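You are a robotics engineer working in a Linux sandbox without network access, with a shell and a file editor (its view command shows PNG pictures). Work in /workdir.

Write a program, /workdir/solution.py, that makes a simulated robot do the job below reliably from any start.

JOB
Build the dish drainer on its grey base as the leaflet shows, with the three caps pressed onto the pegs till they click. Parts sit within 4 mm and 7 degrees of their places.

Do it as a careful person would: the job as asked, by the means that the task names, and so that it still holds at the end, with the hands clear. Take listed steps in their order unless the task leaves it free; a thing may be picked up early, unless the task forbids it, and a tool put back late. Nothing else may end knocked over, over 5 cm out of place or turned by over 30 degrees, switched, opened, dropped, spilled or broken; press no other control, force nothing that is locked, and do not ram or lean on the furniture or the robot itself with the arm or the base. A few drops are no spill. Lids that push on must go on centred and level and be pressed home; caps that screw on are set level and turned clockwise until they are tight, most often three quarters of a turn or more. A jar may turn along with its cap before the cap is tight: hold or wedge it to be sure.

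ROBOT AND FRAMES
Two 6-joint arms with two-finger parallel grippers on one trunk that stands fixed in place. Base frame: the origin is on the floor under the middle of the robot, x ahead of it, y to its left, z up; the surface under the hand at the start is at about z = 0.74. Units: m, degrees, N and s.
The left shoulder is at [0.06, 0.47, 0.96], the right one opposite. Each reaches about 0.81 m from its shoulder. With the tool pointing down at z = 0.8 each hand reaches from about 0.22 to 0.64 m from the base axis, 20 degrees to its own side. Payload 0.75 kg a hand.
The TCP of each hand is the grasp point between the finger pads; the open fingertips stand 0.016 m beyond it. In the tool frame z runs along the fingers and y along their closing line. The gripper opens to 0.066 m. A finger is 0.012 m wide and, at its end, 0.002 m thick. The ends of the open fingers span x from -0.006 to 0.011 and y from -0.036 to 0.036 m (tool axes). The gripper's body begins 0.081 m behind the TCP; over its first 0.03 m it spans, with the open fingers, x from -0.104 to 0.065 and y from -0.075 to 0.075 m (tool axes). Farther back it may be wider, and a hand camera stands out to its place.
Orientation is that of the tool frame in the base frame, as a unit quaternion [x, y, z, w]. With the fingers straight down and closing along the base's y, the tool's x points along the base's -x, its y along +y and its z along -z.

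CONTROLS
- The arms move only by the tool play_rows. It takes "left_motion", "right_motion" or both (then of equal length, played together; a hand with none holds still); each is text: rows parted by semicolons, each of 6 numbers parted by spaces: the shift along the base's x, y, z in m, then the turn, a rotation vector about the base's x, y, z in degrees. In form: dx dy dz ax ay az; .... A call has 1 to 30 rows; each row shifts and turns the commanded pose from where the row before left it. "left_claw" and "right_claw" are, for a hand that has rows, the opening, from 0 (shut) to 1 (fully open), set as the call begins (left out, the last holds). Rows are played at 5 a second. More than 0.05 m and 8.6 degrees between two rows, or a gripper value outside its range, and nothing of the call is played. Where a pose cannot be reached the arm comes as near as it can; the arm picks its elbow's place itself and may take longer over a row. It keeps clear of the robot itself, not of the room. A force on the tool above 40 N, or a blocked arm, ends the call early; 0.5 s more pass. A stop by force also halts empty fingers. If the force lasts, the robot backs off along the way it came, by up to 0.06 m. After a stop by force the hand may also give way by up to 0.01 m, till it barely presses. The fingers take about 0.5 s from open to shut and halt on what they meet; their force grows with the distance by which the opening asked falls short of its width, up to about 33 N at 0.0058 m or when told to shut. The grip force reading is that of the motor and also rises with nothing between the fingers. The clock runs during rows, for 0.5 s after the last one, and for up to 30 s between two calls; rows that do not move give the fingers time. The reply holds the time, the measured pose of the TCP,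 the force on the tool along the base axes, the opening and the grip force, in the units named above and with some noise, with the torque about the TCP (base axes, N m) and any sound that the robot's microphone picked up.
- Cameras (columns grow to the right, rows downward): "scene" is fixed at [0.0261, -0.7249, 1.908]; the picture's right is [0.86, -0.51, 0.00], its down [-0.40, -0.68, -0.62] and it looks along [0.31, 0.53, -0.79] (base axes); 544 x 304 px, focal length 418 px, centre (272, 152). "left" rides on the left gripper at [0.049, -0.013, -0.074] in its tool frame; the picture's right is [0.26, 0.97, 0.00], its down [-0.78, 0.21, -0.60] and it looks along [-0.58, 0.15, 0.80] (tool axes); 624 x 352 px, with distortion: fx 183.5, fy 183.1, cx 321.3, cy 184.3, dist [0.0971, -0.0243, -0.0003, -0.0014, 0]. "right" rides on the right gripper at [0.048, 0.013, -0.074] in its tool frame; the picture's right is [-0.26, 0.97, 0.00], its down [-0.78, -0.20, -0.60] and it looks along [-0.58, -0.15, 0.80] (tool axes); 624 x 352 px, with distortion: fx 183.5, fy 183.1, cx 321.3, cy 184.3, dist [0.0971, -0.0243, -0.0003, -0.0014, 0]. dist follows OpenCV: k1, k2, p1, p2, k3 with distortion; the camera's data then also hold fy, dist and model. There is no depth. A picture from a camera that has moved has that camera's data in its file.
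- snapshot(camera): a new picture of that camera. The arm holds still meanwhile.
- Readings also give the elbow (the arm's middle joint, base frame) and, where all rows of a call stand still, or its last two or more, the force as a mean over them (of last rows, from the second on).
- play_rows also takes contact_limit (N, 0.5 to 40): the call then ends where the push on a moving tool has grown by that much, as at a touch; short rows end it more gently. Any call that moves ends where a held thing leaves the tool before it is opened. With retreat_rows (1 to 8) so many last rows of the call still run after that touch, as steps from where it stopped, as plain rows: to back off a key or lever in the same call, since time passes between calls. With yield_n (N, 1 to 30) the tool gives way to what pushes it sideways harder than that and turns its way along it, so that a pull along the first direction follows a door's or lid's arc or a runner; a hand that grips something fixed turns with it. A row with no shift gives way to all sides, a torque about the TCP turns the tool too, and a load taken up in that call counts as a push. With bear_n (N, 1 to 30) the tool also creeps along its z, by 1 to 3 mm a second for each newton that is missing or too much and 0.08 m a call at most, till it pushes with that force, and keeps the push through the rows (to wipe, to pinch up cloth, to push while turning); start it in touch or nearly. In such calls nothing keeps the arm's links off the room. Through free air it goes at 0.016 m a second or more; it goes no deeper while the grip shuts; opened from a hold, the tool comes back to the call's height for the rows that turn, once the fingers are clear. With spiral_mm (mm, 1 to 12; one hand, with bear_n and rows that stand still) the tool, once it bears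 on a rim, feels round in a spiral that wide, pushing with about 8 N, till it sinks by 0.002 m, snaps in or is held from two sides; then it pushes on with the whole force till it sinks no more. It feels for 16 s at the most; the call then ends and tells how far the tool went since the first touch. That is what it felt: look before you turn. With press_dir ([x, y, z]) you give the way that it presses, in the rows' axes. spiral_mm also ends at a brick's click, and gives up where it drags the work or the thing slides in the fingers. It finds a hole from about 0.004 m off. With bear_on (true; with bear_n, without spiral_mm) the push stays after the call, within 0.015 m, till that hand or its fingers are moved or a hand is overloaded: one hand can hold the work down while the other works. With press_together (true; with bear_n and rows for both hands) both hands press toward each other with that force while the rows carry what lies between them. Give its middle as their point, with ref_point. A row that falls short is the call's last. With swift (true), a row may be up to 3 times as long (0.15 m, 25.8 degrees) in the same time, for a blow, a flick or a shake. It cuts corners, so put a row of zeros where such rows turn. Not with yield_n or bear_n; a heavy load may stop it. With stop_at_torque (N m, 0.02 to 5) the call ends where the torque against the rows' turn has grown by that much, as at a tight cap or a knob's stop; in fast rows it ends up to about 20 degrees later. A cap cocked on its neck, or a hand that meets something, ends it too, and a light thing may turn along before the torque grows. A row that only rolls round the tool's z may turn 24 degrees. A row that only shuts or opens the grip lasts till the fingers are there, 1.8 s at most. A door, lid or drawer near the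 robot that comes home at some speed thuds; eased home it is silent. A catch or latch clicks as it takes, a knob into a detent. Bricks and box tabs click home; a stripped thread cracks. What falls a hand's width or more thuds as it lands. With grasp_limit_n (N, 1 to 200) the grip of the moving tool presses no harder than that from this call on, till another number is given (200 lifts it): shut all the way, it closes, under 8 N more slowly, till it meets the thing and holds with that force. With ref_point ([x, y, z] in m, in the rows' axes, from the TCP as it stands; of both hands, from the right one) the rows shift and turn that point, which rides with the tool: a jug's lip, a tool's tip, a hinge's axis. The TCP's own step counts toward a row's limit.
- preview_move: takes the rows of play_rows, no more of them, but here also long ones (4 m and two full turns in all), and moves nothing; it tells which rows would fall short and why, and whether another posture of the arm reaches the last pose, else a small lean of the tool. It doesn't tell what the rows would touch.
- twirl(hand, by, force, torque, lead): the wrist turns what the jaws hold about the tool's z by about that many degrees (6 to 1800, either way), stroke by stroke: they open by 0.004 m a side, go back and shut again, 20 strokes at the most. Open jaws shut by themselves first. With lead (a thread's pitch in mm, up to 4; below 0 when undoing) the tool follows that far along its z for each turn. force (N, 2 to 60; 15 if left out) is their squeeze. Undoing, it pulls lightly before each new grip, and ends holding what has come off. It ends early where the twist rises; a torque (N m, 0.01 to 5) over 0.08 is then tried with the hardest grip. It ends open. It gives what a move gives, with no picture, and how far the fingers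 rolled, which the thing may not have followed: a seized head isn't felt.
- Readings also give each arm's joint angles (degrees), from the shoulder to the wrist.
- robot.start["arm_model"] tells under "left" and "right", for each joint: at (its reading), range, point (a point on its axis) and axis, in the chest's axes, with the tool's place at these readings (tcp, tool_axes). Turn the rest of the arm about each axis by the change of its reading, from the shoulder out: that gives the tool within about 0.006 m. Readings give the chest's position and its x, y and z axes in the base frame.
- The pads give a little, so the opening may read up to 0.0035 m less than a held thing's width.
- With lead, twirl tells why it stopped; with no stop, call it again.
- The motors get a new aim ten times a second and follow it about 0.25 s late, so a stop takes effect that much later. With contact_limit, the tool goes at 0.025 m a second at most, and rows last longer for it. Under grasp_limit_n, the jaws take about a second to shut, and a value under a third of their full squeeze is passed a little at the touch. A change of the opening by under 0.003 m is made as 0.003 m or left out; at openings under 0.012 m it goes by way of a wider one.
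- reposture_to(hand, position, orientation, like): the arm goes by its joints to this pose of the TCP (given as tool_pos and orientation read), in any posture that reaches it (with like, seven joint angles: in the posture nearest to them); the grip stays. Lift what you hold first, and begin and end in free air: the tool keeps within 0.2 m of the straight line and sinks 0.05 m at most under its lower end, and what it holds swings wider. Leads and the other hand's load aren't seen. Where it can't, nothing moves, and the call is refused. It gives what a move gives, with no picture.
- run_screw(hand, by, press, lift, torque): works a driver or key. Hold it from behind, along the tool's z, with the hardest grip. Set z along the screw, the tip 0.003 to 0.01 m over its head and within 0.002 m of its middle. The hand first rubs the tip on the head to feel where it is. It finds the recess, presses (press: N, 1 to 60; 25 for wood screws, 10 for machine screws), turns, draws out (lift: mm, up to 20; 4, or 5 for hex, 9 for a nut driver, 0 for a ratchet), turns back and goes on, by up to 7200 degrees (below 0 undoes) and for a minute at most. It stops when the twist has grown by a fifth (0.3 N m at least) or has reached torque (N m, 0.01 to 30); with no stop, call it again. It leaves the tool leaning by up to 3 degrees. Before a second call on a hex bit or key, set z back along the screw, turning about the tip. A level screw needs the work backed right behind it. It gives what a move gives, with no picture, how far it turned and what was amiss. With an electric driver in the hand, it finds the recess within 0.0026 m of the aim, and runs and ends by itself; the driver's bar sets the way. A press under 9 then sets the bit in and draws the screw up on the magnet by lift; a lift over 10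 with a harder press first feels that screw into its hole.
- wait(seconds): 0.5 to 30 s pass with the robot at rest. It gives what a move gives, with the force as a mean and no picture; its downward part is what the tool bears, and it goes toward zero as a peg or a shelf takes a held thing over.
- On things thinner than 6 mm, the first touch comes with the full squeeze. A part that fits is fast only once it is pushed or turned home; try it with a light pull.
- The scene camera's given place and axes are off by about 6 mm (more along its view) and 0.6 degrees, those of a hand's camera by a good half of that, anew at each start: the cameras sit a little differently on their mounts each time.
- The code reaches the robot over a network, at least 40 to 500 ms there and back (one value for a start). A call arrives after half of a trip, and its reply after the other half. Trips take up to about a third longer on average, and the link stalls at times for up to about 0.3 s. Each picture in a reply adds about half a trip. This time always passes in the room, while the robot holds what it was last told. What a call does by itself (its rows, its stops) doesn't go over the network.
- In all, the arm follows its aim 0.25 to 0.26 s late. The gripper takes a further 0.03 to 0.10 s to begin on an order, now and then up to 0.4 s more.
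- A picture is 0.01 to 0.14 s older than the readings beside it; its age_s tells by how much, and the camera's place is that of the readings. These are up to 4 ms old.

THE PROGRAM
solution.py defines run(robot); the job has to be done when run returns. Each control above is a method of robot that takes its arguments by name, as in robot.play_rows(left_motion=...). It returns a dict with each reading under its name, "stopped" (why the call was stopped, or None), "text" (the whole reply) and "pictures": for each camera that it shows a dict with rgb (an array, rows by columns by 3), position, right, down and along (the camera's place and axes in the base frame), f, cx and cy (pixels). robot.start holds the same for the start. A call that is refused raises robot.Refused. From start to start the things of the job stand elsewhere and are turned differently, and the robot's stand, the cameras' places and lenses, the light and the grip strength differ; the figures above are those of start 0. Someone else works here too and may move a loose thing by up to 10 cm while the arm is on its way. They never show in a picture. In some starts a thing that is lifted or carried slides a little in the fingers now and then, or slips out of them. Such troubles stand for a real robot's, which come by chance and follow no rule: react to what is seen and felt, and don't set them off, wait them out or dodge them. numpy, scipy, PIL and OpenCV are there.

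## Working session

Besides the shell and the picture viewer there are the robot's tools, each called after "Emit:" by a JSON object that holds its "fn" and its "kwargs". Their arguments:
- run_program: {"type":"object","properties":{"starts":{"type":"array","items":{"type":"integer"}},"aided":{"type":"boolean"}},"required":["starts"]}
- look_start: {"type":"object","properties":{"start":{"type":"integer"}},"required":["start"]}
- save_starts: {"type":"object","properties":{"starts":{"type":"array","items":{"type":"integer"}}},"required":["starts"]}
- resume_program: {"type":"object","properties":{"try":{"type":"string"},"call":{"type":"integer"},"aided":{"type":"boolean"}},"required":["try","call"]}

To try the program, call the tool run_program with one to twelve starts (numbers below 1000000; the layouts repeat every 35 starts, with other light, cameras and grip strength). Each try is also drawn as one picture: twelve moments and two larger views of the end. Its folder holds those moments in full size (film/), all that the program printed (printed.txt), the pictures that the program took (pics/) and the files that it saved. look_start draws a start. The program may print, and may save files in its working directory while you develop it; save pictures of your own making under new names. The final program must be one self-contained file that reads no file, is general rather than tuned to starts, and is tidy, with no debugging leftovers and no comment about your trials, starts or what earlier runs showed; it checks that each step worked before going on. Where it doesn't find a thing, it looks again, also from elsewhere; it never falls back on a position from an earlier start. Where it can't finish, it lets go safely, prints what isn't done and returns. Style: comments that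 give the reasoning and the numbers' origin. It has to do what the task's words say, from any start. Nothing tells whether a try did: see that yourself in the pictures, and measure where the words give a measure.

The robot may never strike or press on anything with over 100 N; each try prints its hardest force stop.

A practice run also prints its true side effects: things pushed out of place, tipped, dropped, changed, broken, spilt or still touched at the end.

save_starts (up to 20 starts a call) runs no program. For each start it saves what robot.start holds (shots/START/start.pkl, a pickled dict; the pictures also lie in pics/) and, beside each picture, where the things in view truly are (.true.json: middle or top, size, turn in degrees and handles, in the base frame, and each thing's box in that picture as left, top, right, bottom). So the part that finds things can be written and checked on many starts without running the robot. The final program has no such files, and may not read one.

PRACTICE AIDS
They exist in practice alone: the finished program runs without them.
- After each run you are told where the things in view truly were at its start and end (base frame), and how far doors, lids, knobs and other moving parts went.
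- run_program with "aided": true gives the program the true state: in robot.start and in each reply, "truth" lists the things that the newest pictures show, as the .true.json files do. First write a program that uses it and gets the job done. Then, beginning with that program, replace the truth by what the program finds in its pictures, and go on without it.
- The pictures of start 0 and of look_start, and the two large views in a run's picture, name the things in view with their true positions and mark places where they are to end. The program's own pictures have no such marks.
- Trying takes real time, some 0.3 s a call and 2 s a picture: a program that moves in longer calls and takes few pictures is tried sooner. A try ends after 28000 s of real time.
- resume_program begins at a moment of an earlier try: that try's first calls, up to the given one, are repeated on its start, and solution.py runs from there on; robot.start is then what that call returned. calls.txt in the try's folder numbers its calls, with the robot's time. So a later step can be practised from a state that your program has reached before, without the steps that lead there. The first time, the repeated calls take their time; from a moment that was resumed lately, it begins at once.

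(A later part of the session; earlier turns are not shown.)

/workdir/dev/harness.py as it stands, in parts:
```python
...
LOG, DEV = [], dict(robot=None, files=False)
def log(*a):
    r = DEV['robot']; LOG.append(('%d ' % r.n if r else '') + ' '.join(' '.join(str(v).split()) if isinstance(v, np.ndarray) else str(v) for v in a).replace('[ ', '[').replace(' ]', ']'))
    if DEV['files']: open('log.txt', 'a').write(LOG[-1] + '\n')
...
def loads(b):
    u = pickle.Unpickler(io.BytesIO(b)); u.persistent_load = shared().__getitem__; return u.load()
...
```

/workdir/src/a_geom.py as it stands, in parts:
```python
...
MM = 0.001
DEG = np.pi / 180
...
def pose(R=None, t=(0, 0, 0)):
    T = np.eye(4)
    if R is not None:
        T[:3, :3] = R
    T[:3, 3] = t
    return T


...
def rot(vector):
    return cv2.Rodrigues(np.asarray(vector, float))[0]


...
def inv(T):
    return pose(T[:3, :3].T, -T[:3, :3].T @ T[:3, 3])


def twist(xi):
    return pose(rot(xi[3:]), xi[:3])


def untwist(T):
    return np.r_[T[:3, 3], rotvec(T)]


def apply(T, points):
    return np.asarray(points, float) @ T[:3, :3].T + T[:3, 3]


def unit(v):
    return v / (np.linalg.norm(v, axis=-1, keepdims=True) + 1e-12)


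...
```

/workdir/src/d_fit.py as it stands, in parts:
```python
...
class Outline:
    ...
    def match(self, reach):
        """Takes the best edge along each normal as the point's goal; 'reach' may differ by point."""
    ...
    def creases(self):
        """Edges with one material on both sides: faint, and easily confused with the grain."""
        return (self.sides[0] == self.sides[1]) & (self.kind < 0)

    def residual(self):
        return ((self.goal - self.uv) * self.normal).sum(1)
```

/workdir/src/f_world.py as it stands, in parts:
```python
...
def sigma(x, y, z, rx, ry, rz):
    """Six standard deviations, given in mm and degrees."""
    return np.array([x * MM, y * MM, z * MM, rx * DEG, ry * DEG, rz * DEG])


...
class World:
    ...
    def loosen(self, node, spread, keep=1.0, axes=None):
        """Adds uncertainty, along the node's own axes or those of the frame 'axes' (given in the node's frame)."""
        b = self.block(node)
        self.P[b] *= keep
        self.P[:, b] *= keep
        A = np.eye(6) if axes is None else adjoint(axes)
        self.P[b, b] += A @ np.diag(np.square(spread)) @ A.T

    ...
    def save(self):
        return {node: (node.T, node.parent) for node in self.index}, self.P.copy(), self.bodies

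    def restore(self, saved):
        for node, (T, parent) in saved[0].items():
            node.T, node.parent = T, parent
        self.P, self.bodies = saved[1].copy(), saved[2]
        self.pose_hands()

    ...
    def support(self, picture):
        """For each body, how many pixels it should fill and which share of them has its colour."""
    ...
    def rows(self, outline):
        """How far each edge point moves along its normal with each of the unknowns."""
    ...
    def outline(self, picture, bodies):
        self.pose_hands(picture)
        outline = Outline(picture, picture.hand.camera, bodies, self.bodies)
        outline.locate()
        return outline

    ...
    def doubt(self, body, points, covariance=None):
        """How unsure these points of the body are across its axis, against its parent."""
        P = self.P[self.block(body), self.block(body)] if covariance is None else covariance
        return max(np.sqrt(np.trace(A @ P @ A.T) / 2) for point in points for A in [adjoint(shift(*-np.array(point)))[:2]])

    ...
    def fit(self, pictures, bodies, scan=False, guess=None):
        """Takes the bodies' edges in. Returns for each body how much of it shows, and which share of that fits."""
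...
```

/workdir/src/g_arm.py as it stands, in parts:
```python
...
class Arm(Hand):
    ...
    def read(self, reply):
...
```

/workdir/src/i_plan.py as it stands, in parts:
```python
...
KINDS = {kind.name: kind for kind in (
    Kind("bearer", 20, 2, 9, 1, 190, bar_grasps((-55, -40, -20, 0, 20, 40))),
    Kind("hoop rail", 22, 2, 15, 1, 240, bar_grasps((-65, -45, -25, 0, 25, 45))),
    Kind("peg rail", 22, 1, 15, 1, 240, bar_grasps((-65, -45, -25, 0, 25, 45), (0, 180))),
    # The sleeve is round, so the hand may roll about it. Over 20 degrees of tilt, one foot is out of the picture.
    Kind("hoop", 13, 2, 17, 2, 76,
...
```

View /workdir/tmp/m.jpg

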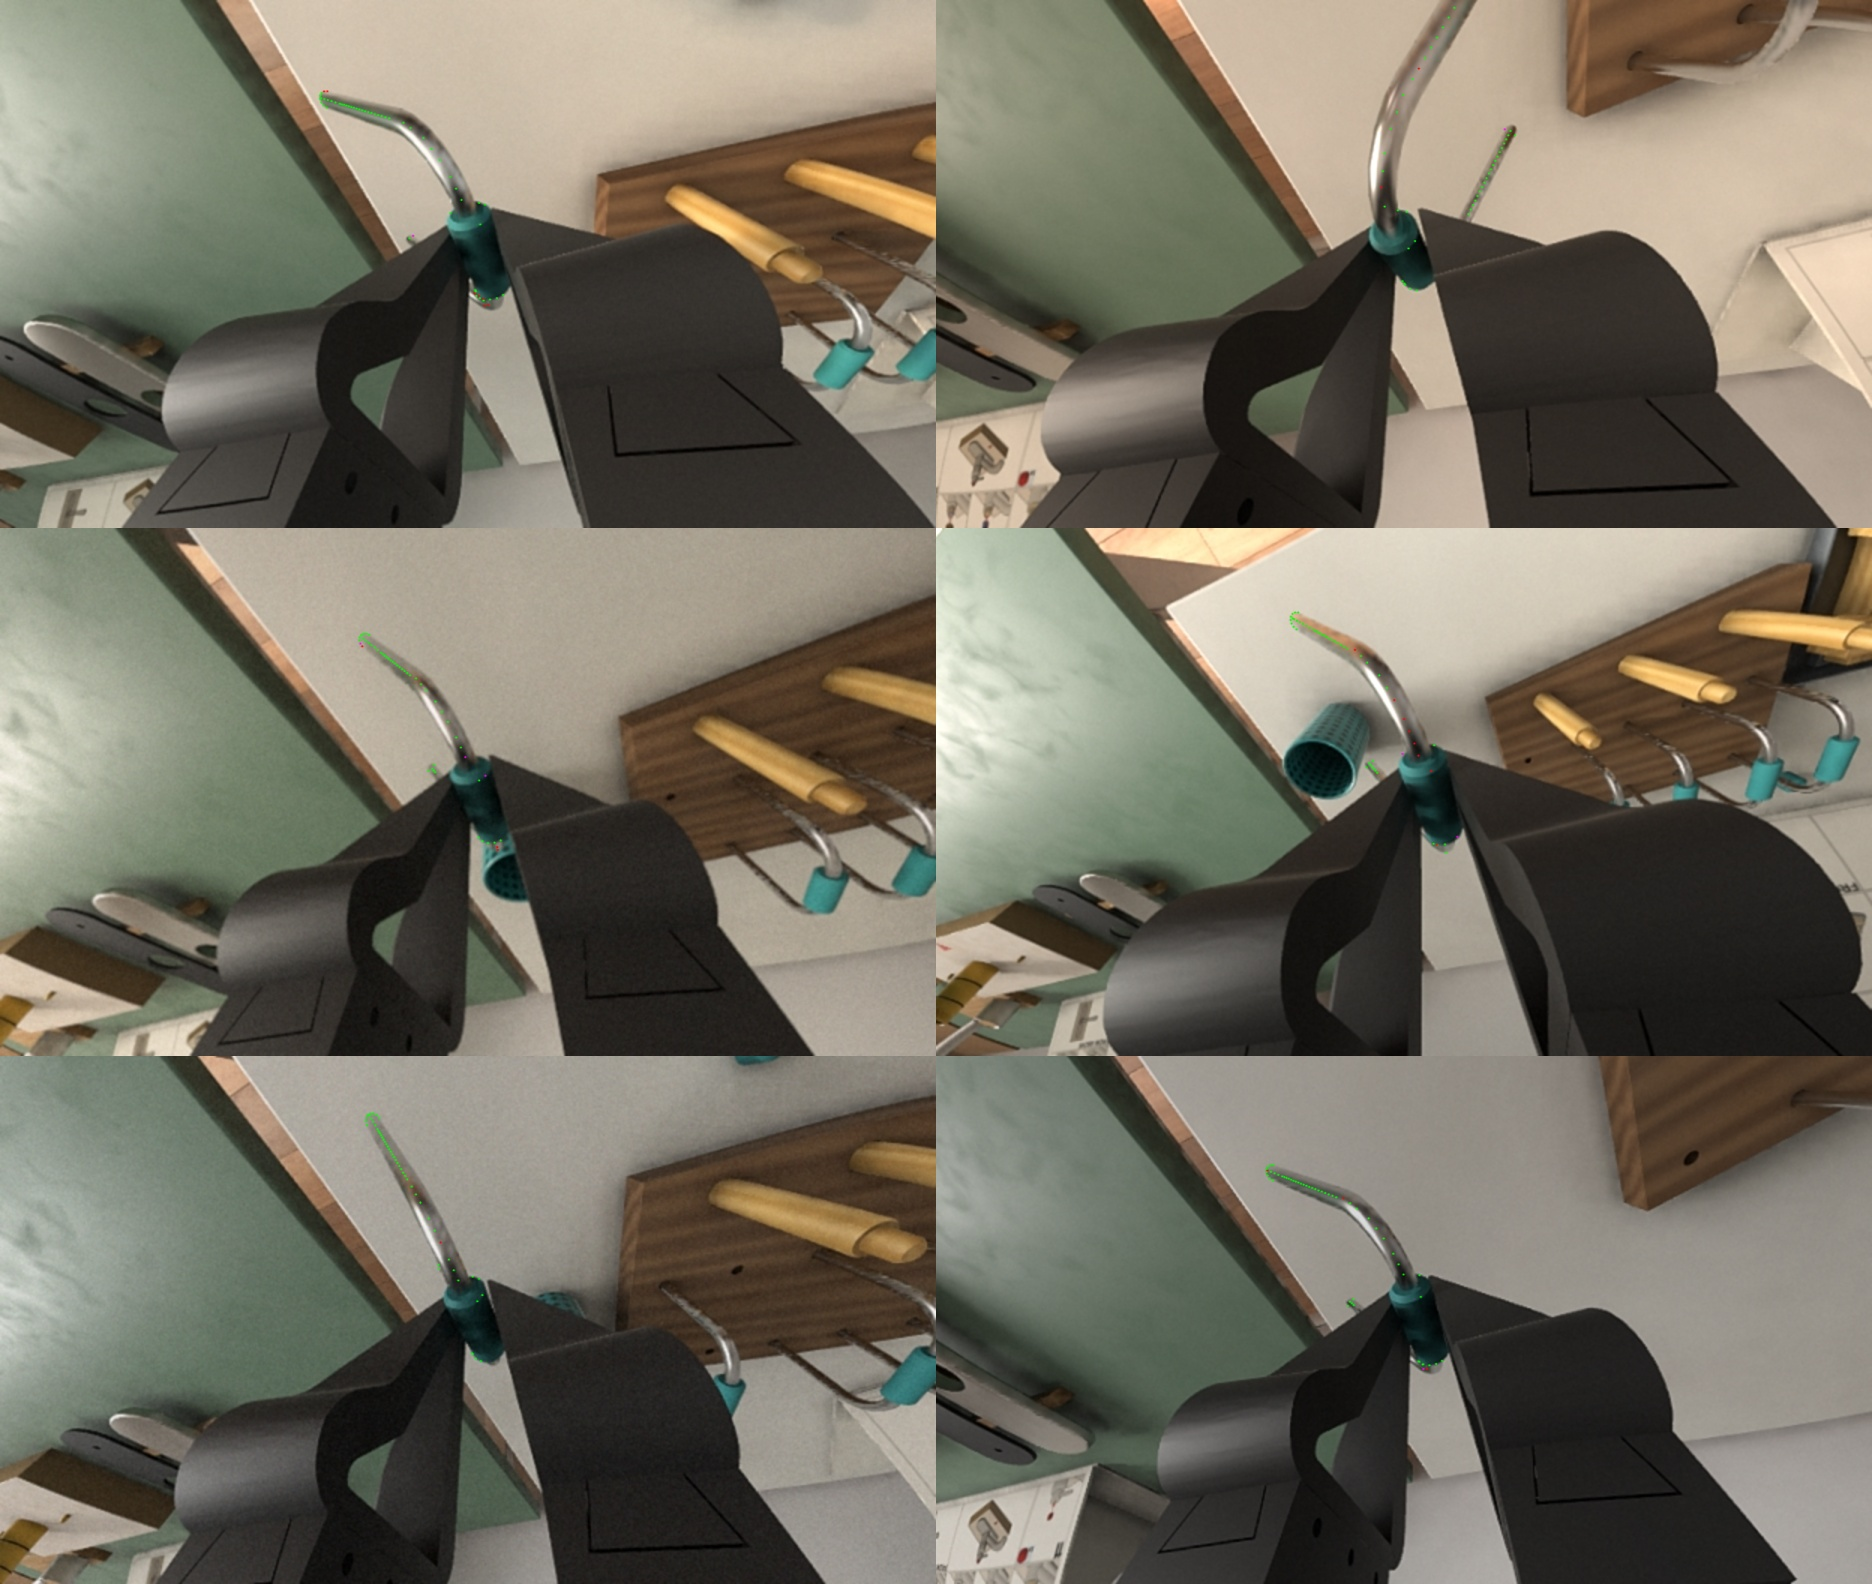

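```bash
cd /workdir; export OMP_NUM_THREADS=1; cat > tmp/x2.py <<'EOF'
from sv import *
kind=sys.argv[1]; trials=int(sys.argv[2]); part=int(sys.argv[3])
class Rb: n=0; last={}; truth=[]
DEV['robot']=Rb(); t=time.time(); out=[]
fs=sorted(glob.glob(f'runs/044_*/bench_{kind}_*.pkl'))[part::2]
for f in fs:
    job=loads(open(f,'rb').read()); arm,body,p=job.bench; sc=job.scene
    ref=body.T; base=sc.save(); rnd=np.random.default_rng(sum(f.encode())); feet=KINDS[body.kind].feet
    for k in range(trials):
        sc.restore(base)
        xi=rnd.uniform(-1,1,6)*dict(hoop=sigma(3,0,3,5,17,2),peg=sigma(3,0,4,1,15,0)).get(kind,sigma(18,0,3,0,8,0))
        body.T=twist(xi)@ref; start=sc.save(); rows=[]
        cands=[(a,0) for a in range(-21,22,3)] if kind in('hoop','peg') else [(0,s) for s in range(-24,25,4)]
        along=unit(body.T[:3,0]*(1,0,1))
        for turn,slide in cands:
            sc.restore(start)
            body.T=pose(rot([0,turn*DEG,0]),slide*MM*along)@body.T
            sc.loosen(body,sigma(2,.3,2,3,1.2,1) if kind=='hoop' else sigma(2,.3,2.5,.5,1.5,.5) if kind=='peg' else sigma(2,.3,2,.5,5,.5),axes=inv(body.T))
            n,s=sc.fit([p],[body],scan=True)[body]
            o=sc.outlines[0] if sc.outlines else None
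            if o is None: continue
            ok=(np.abs(o.residual())<.9)&(o.strength>.12); w=o.share*~o.creases()
            e=np.linalg.norm(apply(body.T,feet)-apply(ref,feet),axis=1).max()*1000
            sup=sc.support(p)[body]
            rows.append((e,n,s,w.sum(),(w*ok).sum(),(w*ok*o.strength).sum(),(o.weight*~o.creases()*ok*o.strength).sum(),*sup,np.linalg.norm(untwist(body.T@inv(start[0][body][0]))*U)))
        out.append((f,xi*U,np.array(rows)))
pickle.dump(out,open(f'tmp/x2_{kind}_{part}.pkl','wb')); print('%.2f s each'%((time.time()-t)/len(out)))
EOF
cat > tmp/x3.py <<'EOF'
import pickle,sys,numpy as np,glob
np.set_printoptions(suppress=True,linewidth=200,precision=2)
kind=sys.argv[1]; D=sum((pickle.load(open(f,'rb')) for f in glob.glob(f'/workdir/tmp/x2_{kind}_?.pkl')),[])
M={'best':lambda r:-r[:,0],'fit':lambda r:r[:,1]*r[:,2],'net':lambda r:r[:,1]*(2*r[:,2]-1),'net.5':lambda r:r[:,1]*(1.5*r[:,2]-.5),'share':lambda r:r[:,2],'lfit':lambda r:r[:,4],'lnet':lambda r:2*r[:,4]-r[:,3],'lstr':lambda r:r[:,5],'lstrnet':lambda r:r[:,5]-.25*(r[:,3]-r[:,4]),'wstr':lambda r:r[:,6],'wstrnet':lambda r:r[:,6]-.25*r[:,1]*(1-r[:,2])}
for k,m in M.items():
    E=np.array([r[np.argmax(m(r)),0] for f,xi,r in D]); print('%-8s'%k,len(E),'<1.5: %.2f <2.5: %.2f  <4: %.2f  <8: %.2f'%tuple((E<a).mean() for a in (1.5,2.5,4,8)))
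if len(sys.argv)>2:
    for f,xi,r in D:
        i=np.argmax(M[sys.argv[2]](r))
        if r[i,0]>3: print(f[9:],xi.round(0),r[i],r[np.argmin(r[:,0])])
EOF
(python3 tmp/x2.py hoop 3 0 & python3 tmp/x2.py hoop 3 1; wait); python3 tmp/x3.py hoop net
```

```text
2.23 s each
2.24 s each
best     90 <1.5: 0.74 <2.5: 0.94  <4: 1.00  <8: 1.00
fit      90 <1.5: 0.60 <2.5: 0.79  <4: 0.89  <8: 0.99
net      90 <1.5: 0.60 <2.5: 0.79  <4: 0.91  <8: 0.99
net.5    90 <1.5: 0.62 <2.5: 0.81  <4: 0.91  <8: 0.99
share    90 <1.5: 0.61 <2.5: 0.78  <4: 0.90  <8: 0.99
lfit     90 <1.5: 0.64 <2.5: 0.84  <4: 0.93  <8: 0.99
lnet     90 <1.5: 0.63 <2.5: 0.81  <4: 0.92  <8: 1.00
lstr     90 <1.5: 0.59 <2.5: 0.79  <4: 0.90  <8: 1.00
lstrnet  90 <1.5: 0.62 <2.5: 0.79  <4: 0.90  <8: 1.00
wstr     90 <1.5: 0.58 <2.5: 0.78  <4: 0.89  <8: 0.99
wstrnet  90 <1.5: 0.59 <2.5: 0.77  <4: 0.88  <8: 0.99
start139/bench_hoop_278.pkl [ 0. -0. -0. -5. -5.  1.] [  6.84  28.88   0.82  54.2   45.68  29.24  14.45 692.     0.99   4.09] [  0.22  29.69   0.81  59.61  51.06  35.58  16.9  696.     0.99   7.54]
start143/bench_hoop_298.pkl [ 2. -0. -0. -5.  4. -2.] [  4.19  25.63   0.75  46.65  36.59  20.44  10.92 468.     0.99   6.69] [  1.64  24.26   0.75  45.3   36.23  20.01  10.45 464.     0.99   5.78]
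start143/bench_hoop_375.pkl [-2.  0. -2.  4.  1.  0.] [  3.24  22.26   0.87  42.97  37.81  20.22  10.4  468.     1.     4.93] [  0.7   22.4    0.79  43.78  35.16  19.35   9.97 456.     1.     4.32]
start143/bench_hoop_375.pkl [-1.  0.  3.  1. -2. -1.] [  5.65  22.24   0.81  41.67  35.08  20.43  10.54 440.     1.     1.5 ] [  2.63  23.65   0.75  45.8   35.96  19.25   9.72 424.     1.     3.44]
start147/bench_hoop_368.pkl [ -2.  -0.   0.   3. -12.  -1.] [  6.85  24.12   0.92  47.37  43.71  28.38  14.62 452.     0.98  10.47] [  1.45  23.67   0.9   49.59  46.3   27.87  13.28 428.     1.    14.1 ]
start147/bench_hoop_443.pkl [-1.  0.  3.  1. -2. -1.] [ 11.4   22.61   0.91  42.82  39.28  24.13  12.97 444.     1.     2.89] [  1.81  20.56   0.91  44.15  40.75  25.25  11.94 416.     1.     3.13]
start141/bench_hoop_378.pkl [ 1. -0. -1. -2. -7.  2.] [  6.05  24.45   0.91  61.56  57.47  30.68  11.95 424.     1.     8.91] [  1.62  24.03   0.76  59.85  45.61  27.81  11.11 444.     1.     6.92]
start143/bench_hoop_333.pkl [-2. -0. -1.  0. -1.  1.] [  3.42  21.     0.87  41.62  36.34  17.49   8.97 524.     0.99   3.69] [  3.13  21.5    0.76  40.44  31.37  16.97   8.85 544.     0.97   1.01]
start143/bench_hoop_415.pkl [ 0.  0. -1.  3.  6.  2.] [  5.56  28.27   0.77  56.08  42.53  19.86  10.28 448.     0.98   4.69] [  1.42  27.     0.74  51.45  39.58  20.32  10.32 468.     0.97   6.76]
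start145/bench_hoop_631.pkl [-3. -0. -3. -0. 12.  0.] [  3.32  24.04   0.85  45.27  40.7   22.63  11.44 712.     0.98  15.18] [  3.19  22.16   0.71  46.1   33.04  16.28   7.74 740.     1.    12.26]
start147/bench_hoop_407.pkl [-2.  0. -2.  4.  1.  0.] [  3.88  22.86   0.93  46.73  44.28  27.3   13.34 552.     0.99   4.96] [  0.6   21.14   0.9   47.37  43.04  25.53  11.83 540.     0.99   4.35]
start147/bench_hoop_407.pkl [-1.  0.  3.  1. -2. -1.] [  4.25  22.24   0.95  45.52  43.91  27.51  13.47 540.     0.99   2.27] [  0.54  21.2    0.94  47.03  44.19  26.92  12.7  540.     0.99   3.92]
```

```bash
cd /workdir; awk '$1>=468 && $1<=560' runs/042_start131/log.txt | cut -c1-170 | head -60; cat tmp/held.py
```

```text
468    see [-0.1 -0.2 -0.2] hoop [0.2 1.2 1. -1.3 0.1 -0.2] 26/0.92 c0.99 T(-1 2 1 y0.2 t-1) tray T(0 3 0 y0.4 t0)
468   END [0.2 1.2 1. -1.3 0.1 -0.2]
468 CK hoop t None
468 route hoop 5.0
468 PICK right hoop [0.511 -0.171 0.745] reach 0.520 lean 18 q456 -20 61 48
472    see [0.1 0.4 -0.] hoop [-0. -0. 0. -0. 0. 0.] 17/0.89 c0.99 T(0 4 -0 y0.3 t0) tray T(0 3 0 y0.4 t0)
475    see [-0.3 -0.2 -0.] hoop [0. -0. 0. -0. 0. 0.] 21/0.87 c0.97 T(0 4 0 y0.3 t0) tray T(0 3 0 y0.4 t0)
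479    see [0. -0. 0.1] hoop [0. -0. 0. -0. 0. -0.] 22/0.87 c0.98 T(0 4 0 y0.3 t0) tray T(0 3 0 y0.4 t0)
482   shut 0.0097 [-0.4 0.3 0.2 -0.1 -0. -0.1]
484    see [-0.1 0.2 0.1] hoop [-0.1 -0.3 -0. -0.1 -0. -0.1] 7/0.57 c1.00 T(-6 3 1 y-0.8 t-10) tray T(0 3 0 y0.4 t0)
484    WIDE [11.85 0.79] [9.2 1.7 -0.1 1.1 -6.4 1.4]
484 PLACE right hoop [0.298 0.091 0.768] reach 0.576 lean 14 q456 -7 70 -15
488    see [0.2 0.2 -0.1] hoop [1.4 -0.1 -0.1 0. -0.7 0.1] 19/0.53 c1.00 T(-2 -3 0 y-0.5 t-8) tray T(0 3 0 y0.4 t0)
488    WIDE [23.43 0.75] [10.3 6.6 1. 3.9 -7.3 1.8]
490    see [0.2 0.1 0.] hoop [0. -0.2 0. -0.1 -0. -0.1] 23/0.71 c1.00 T(-4 3 1 y1.1 t-4) tray T(0 3 0 y0.4 t0)
490   show [0.007 -0.021 0.] 0.45 0.66
492    see [0. -0.1 0.] hoop [0. -0. 0. -0. -0. -0.] 23/0.72 c1.00 T(-5 1 1 y1.3 t-3) tray T(0 3 0 y0.4 t0)
492   show [-0.007 -0.021 0.] 0.45 0.58
495    see [0.4 -0. 0.1] hoop [0. -0. 0. -0. -0. -0.] 15/0.78 c1.00 T(-5 2 1 y0.6 t-4) tray T(0 3 0 y0.4 t0)
507   plunge [-2.4 -6.9 22.2] 7.3 3 [-2.4 -8.5 17.2] F [-4.1 -14.1 8.3] sd [0.7 0.3 0.7 0.3] 
510    see [-0. 0. -0.1] hoop [0.1 -0. 0. -0. -0. -0.1] 15/0.68 c1.00 T(-4 2 0 y0.7 t-4) tray T(-0 3 0 y0.4 t0)
510    WIDE [14.89 0.98] [6. 0.5 -0.2 0.3 -3.9 1.2]
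512    see [0.2 -0.2 0.1] hoop [-0.1 -0.4 0.1 -0.3 0. 0.1] 21/0.69 c1.00 T(-3 4 0 y1.6 t-6) tray T(-0 3 0 y0.4 t0)
512   show [-0.007 -0.021 0.] 0.48 1.38
514    see [0.2 -0. 0.1] hoop [-0. 0. 0. 0. -0. 0.] 20/0.74 c1.00 T(-4 4 0 y2.0 t-6) tray T(-0 3 0 y0.4 t0)
514   show [0.007 -0.021 0.] 0.48 0.99
517    see [0.1 -0.1 -0.] hoop [-0. -0.1 0. -0.1 0. 0.1] 21/0.69 c1.00 T(-4 4 0 y1.7 t-5) tray T(-0 3 0 y0.4 t0)
529   plunge [-6.6 -24.5 19.6] 25.4 3 [-5.7 -20.8 14.6] F [-2.4 -9.3 0.] sd [1. 0.4 1. 0.4] 
530   plunge [-6.6 -24.5 19.6] 25.4 3 [-5.8 -19.2 8.3] F [-2.6 -8.4 0.7] sd [1. 0.4 1. 0.4] 
531   down [-5.5 -17.4 1.9] F [0.7 2.1 2.8]
532   down [-6.2 -20.4 -3.] F [-3.9 -15.2 -0.3]
533    see [-0. 0.3 -0.] hoop [-0.1 -0.3 0. -0.2 0.1 -0.] 19/0.70 c1.00 T(-4 4 0 y1.6 t-5) tray T(-0 3 0 y0.4 t0)
533    WIDE [23.79 0.79] [-4.5 3.3 0.8 1.9 2.7 -1.]
533   home [-8.3 -25.1 -2.1] -0.1
537    see [0.1 0.1 0.1] hoop [0.1 -0.1 -0.1 0.2 0.1 -0.1] 25/0.09 c0.00 T(-51 5 0 y0.6 t-2) tray T(-0 3 0 y0.4 t0) ODD hoop 25/0.09 c540/0.00
537 TROUBLE the hoop is not where it was
537 CK trouble t None
538 SEARCH close ('hoop', array([0.298, 0.091, 0.768]))
551    see [-0. 0.3 0.5] tray T(-0 3 0 y0.4 t0)
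551    see [0.3 -0.2 -0.1] tray T(-0 3 0 y0.3 t0)
551    see [-0.1 -0. -0.] tray T(-0 3 0 y0.4 t0)
551    see [-0. 0.1 0.1] tray T(0 3 0 y0.4 t0) ODD holder 13/0.57 c328/0.23
551 CK search t None
551 confirm hoop [0.299 0.091 0.771]: 54 0.04 colour 0.00
551 clues [(0.7, [0.229, -0.012, 0.803])]
551 confirm hoop [0.228 -0.011  0.803]: 34 0.35 colour 0.95
551    holes 0.00 up -0.37
551 confirm hoop [0.244 -0.011  0.8 ]: 37 0.35 colour 0.99
551    holes 0.00 up -0.33
551 confirm hoop [0.26  -0.009  0.797]: 36 0.27 colour 0.96
551 confirm hoop [0.274 -0.004  0.792]: 36 0.28 colour 0.99
551 confirm hoop [0.287 0.004 0.786]: 34 0.29 colour 0.98
551 confirm hoop [0.298 0.013 0.781]: 37 0.35 colour 0.97
551    holes 0.00 up -0.13
551 confirm hoop [0.308 0.024 0.775]: 36 0.30 colour 0.97
551    holes 0.00 up -0.05
551 confirm hoop [0.147 0.111 0.772]: 50 0.19 colour 0.97
551 confirm hoop [0.143 0.097 0.778]: 57 0.21 colour 0.92
551 confirm hoop [0.141 0.082 0.784]: 57 0.24 colour 0.96
551 confirm hoop [0.141 0.068 0.789]: 49 0.22 colour 0.86
import glob,re,sys,numpy as np,collections
rows=collections.defaultdict(list)
for f in sorted(sum((glob.glob(f'/workdir/runs/{g}/log.txt') for g in sys.argv[1:]),[])):
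    held=None; L=open(f).read().split('\n')
    for i,l in enumerate(L):
        m=re.match(r'\d+ PICK \w+ ([a-z ]+) \[',l)
        if m: kind=m.group(1); held=None
        if '  shut' in l: held=kind
        if '  home' in l or 'TROUBLE' in l or ' END' in l or '  down' in l or ' press' in l: held=None
        if held and '   see' in l:
            m=re.search(r'\] (\d+)/([\d.]+) c([\d.]+) T\((\S+) (\S+) (\S+) y(\S+) t(\S+)\)(?: tray T\((\S+) (\S+) (\S+))?',l)
            if m:
                v=[float(x) if x else np.nan for x in m.groups()]
                rows[held].append((f.split('/')[-2],int(l.split()[0]),*v,'WIDE' in L[i+1],L[i+1][:90] if 'WIDE' in L[i+1] else ''))
for k,R in rows.items():
    sh=np.array([r[3] for r in R]); n=np.array([r[2] for r in R])
    print(k,len(R),'shown',np.percentile(n,[5,50,95]),'share pct',np.percentile(sh,[1,3,10,25,50]).round(2))
    for r in R:
        if abs(r[9])>=3 or (k in('hoop','peg') and r[3]<0.6): print('   ',r[0],r[1],'%d/%.2f'%r[2:4],'d',np.round(np.array(r[5:8])-r[10:13]),'y',r[8],'t',r[9],r[-1][6:])
```

```bash
cd /workdir; export OMP_NUM_THREADS=1; sed -i 's/hoop=sigma(3,0,3,5,17,2)/hoop=sigma(3,0,3,4,17,.4)/; s/sigma(2,.3,2,3,1.2,1) if/sigma(2,.3,2,2.5,1.2,.35) if/; s/default_rng(sum(f.encode()))/default_rng(list(f.encode()))/' tmp/x2.py; for k in hoop peg bearer hooprail pegrail; do (python3 tmp/x2.py $k 4 0 & python3 tmp/x2.py $k 4 1; wait) >/dev/null; echo $k; python3 tmp/x3.py $k | grep -E "^(best|fit|net |lfit|lnet|lstrnet)"; done; grep -h "WIDE" runs/04[0-4]_*/log.txt | wc -l
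```

```text
hoop
best     120 <1.5: 0.80 <2.5: 0.93  <4: 1.00  <8: 1.00
fit      120 <1.5: 0.64 <2.5: 0.73  <4: 0.91  <8: 0.98
net      120 <1.5: 0.67 <2.5: 0.75  <4: 0.91  <8: 0.97
lfit     120 <1.5: 0.69 <2.5: 0.78  <4: 0.94  <8: 0.98
lnet     120 <1.5: 0.69 <2.5: 0.78  <4: 0.93  <8: 0.98
lstrnet  120 <1.5: 0.68 <2.5: 0.76  <4: 0.93  <8: 0.98
peg
best     72 <1.5: 0.92 <2.5: 1.00  <4: 1.00  <8: 1.00
fit      72 <1.5: 0.76 <2.5: 0.90  <4: 0.96  <8: 0.97
net      72 <1.5: 0.74 <2.5: 0.89  <4: 0.94  <8: 0.96
lfit     72 <1.5: 0.79 <2.5: 0.94  <4: 1.00  <8: 1.00
lnet     72 <1.5: 0.81 <2.5: 0.93  <4: 0.99  <8: 0.99
lstrnet  72 <1.5: 0.81 <2.5: 0.94  <4: 1.00  <8: 1.00
bearer
best     64 <1.5: 0.84 <2.5: 0.94  <4: 1.00  <8: 1.00
fit      64 <1.5: 0.66 <2.5: 0.73  <4: 0.92  <8: 0.97
net      64 <1.5: 0.72 <2.5: 0.81  <4: 0.97  <8: 1.00
lfit     64 <1.5: 0.75 <2.5: 0.83  <4: 0.98  <8: 1.00
lnet     64 <1.5: 0.73 <2.5: 0.83  <4: 0.95  <8: 0.98
lstrnet  64 <1.5: 0.77 <2.5: 0.86  <4: 0.98  <8: 1.00
hooprail
best     48 <1.5: 0.96 <2.5: 0.98  <4: 0.98  <8: 0.98
fit      48 <1.5: 0.92 <2.5: 0.96  <4: 0.98  <8: 0.98
net      48 <1.5: 0.92 <2.5: 0.96  <4: 0.98  <8: 0.98
lfit     48 <1.5: 0.88 <2.5: 0.98  <4: 0.98  <8: 0.98
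lnet     48 <1.5: 0.92 <2.5: 0.98  <4: 0.98  <8: 0.98
lstrnet  48 <1.5: 0.90 <2.5: 0.98  <4: 0.98  <8: 0.98
pegrail
best     40 <1.5: 0.78 <2.5: 0.85  <4: 0.88  <8: 0.93
fit      40 <1.5: 0.78 <2.5: 0.85  <4: 0.88  <8: 0.93
net      40 <1.5: 0.78 <2.5: 0.85  <4: 0.88  <8: 0.93
lfit     40 <1.5: 0.70 <2.5: 0.80  <4: 0.82  <8: 0.88
lnet     40 <1.5: 0.72 <2.5: 0.82  <4: 0.85  <8: 0.90
lstrnet  40 <1.5: 0.72 <2.5: 0.82  <4: 0.85  <8: 0.90
382
```

```bash
cd /workdir; export OMP_NUM_THREADS=1; cat > tmp/x4.py <<'EOF'
from sv import *
kind=sys.argv[1]; trials=int(sys.argv[2]); part=int(sys.argv[3]); var=sys.argv[4]
class Rb: n=0; last={}; truth=[]
DEV['robot']=Rb(); t=time.time(); out=[]
fs=sorted(glob.glob(f'runs/044_*/bench_{kind}_*.pkl'))[part::2]
def merit(sc,r):
    if not sc.outlines: return 0
    o=sc.outlines[0]; e=o.residual(); c=~o.creases()
    if 'n' in var: return r[0]*(r[1]-.33)
    if 'g' in var: return (o.share*c*(np.exp(-(e/.7)**2)*np.minimum(o.strength/.3,1)-.25)).sum()
    if 'w' in var: return (o.weight*c*(np.exp(-(e/.7)**2)*np.minimum(o.strength/.3,1)-.25)).sum()
for f in fs:
    job=loads(open(f,'rb').read()); arm,body,p=job.bench; sc=job.scene
    ref=body.T; base=sc.save(); rnd=np.random.default_rng(list(f.encode())); feet=KINDS[body.kind].feet
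    for k in range(trials):
        sc.restore(base)
        xi=rnd.uniform(-1,1,6)*dict(hoop=sigma(3,0,3,4,17,.4),peg=sigma(3,0,4,1,15,0)).get(kind,sigma(18,0,3,0,8,0))
        body.T=twist(xi)@ref; E=[]
        bar=bool(body.shape.boxes)
        along=unit(body.T[:3,0]*(1,0,1))
        for scale in (1,.4,.4):
            start=sc.save(); tried=[]
            for turn,slide in (itertools.product((-7,0,7),range(-24,25,6)) if bar else itertools.product(range(-21,22,3),[0])):
                if scale<1 and (abs(turn)>9 or abs(slide)>6): continue
                sc.restore(start)
                body.T=pose(rot([0,scale*turn*DEG,0]),scale*slide*MM*along)@body.T
                sc.loosen(body,sigma(2,.3,2,2.5 if kind=='hoop' else .5,3 if bar else 1.2,.35)*(scale**.5),0.0,axes=inv(body.T))
                r=sc.fit([p],[body],scan=True)[body]
                tried.append((merit(sc,r),sc.save()))
            sc.restore(max(tried,key=lambda t:t[0])[1])
            E.append(np.linalg.norm((apply(inv(ref)@body.T,feet)-feet)[:,:2],axis=1).max()*1000)
        out.append(E+[sc.doubt(body,feet)*1000])
np.save(f'tmp/x4_{part}.npy',out)
EOF
cat > tmp/x5.sh <<'EOF'
python3 tmp/x4.py $1 $2 0 $3 & python3 tmp/x4.py $1 $2 1 $3; wait
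python3 -c "
import numpy as np
E=np.vstack([np.load('tmp/x4_%d.npy'%i) for i in (0,1)])
print('$1 $3',len(E),' | '.join('%.2f %.2f %.2f %.2f'%tuple((e<a).mean() for a in (1,1.5,2.5,4)) for e in E.T[:3]),'doubt %.2f'%np.median(E[:,3]))"
EOF
time (for v in n g w; do bash tmp/x5.sh hoop 2 $v; done; for v in n g; do bash tmp/x5.sh pegrail 2 $v;  done)
```

```text
hoop n 60 0.65 0.72 0.85 0.95 | 0.72 0.75 0.88 0.98 | 0.70 0.73 0.92 0.98 doubt 0.38
hoop g 60 0.78 0.85 0.93 0.98 | 0.88 0.90 0.93 0.98 | 0.90 0.92 0.93 0.98 doubt 0.37
hoop w 60 0.73 0.80 0.88 0.95 | 0.85 0.87 0.92 0.95 | 0.82 0.85 0.92 0.97 doubt 0.37
pegrail n 20 0.95 0.95 0.95 0.95 | 0.80 0.90 0.95 0.95 | 0.75 0.95 1.00 1.00 doubt 0.32
pegrail g 20 0.75 0.75 0.80 0.80 | 0.70 0.80 0.80 0.80 | 0.75 0.80 0.80 0.80 doubt 0.37
real	2m59.124s
user	5m50.764s
sys	0m1.159s
```

```bash
cd /workdir; export OMP_NUM_THREADS=1; python3 - <<'EOF'
s=open('tmp/x4.py').read()
s=s.replace("""    if not sc.outlines: return 0
""","""    if 'a' in var:
        o=sc.outline(p,[body])
        if len(o.P)<3: return 0
        o.match(2); w=o.weight if '1' in var else np.sqrt(o.weight*o.share) if '2' in var else o.share
        return (w*~o.creases())@(np.exp(-(o.offset/.7)**2)*np.minimum(o.strength/.3,1)-.25)
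    if not sc.outlines: return 0
""").replace("(1,.4,.4)","(1,.4)")
open('tmp/x4.py','w').write(s)
s=open('tmp/x5.sh').read().replace("E.T[:3]","E.T[:2]").replace("E[:,3]","E[:,2]"); open('tmp/x5.sh','w').write(s)
EOF
time (for v in a1 a2; do for k in hoop pegrail bearer peg; do bash tmp/x5.sh $k 2 $v; done; done)
```

```text
hoop a1 60 0.78 0.83 0.92 0.98 | 0.85 0.88 0.93 0.98 doubt 0.40
pegrail a1 20 0.90 0.90 0.95 0.95 | 0.85 0.95 0.95 0.95 doubt 0.33
bearer a1 32 0.75 0.81 0.88 0.94 | 0.69 0.75 0.88 0.94 doubt 0.28
peg a1 36 0.72 0.81 0.92 0.94 | 0.75 0.81 0.92 0.94 doubt 0.26
hoop a2 60 0.78 0.83 0.92 0.98 | 0.85 0.88 0.93 0.98 doubt 0.40
pegrail a2 20 0.85 0.85 0.90 0.90 | 0.80 0.90 0.90 0.90 doubt 0.34
bearer a2 32 0.75 0.81 0.84 0.94 | 0.75 0.78 0.88 0.94 doubt 0.27
peg a2 36 0.72 0.81 0.94 0.97 | 0.78 0.83 0.94 0.97 doubt 0.26
real	3m48.195s
user	7m25.841s
sys	0m1.697s
```

```bash
cd /workdir; cat > tmp/x6.py <<'EOF'
import glob,re,numpy as np,collections
n=0; C=collections.Counter(); picks=collections.Counter()
for f in sorted(glob.glob('/workdir/runs/04[0-2]_*/log.txt')):
    held=None; n+=1; hit=False
    for l in open(f):
        m=re.match(r'\d+ PICK \w+ ([a-z ]+) \[',l)
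        if m: kind=m.group(1); held=None
        if '  shut' in l: held=kind; picks[kind]+=1; hit=False
        if 'TROUBLE' in l or ' END' in l or ' press' in l or '  home' in l or (held=='cup' and ' down' in l): held=None
        if held and 'WIDE' in l:
            v=np.array(re.findall(r'\[([^\]]*)\]',l)[1].split(),float); d=np.linalg.norm(v[:2])
            C[held,'>8' if d>8 else '>4' if d>4 else '>2.5' if d>2.5 else 'small']+=1
print(n,picks); print(sorted(C.items()))
EOF
python3 tmp/x6.py
```

```text
33 Counter({'hoop': 163, 'cap': 125, 'peg': 104, 'bearer': 94, 'hoop rail': 65, 'peg rail': 42, 'cup': 32})
[(('bearer', '>2.5'), 6), (('bearer', 'small'), 51), (('cap', '>2.5'), 4), (('cap', 'small'), 29), (('cup', 'small'), 15), (('hoop', '>2.5'), 10), (('hoop', '>4'), 4), (('hoop', '>8'), 4), (('hoop', 'small'), 10), (('hoop rail', 'small'), 13), (('peg', '>2.5'), 11), (('peg', '>4'), 6), (('peg', '>8'), 1), (('peg', 'small'), 54), (('peg rail', 'small'), 12)]
```

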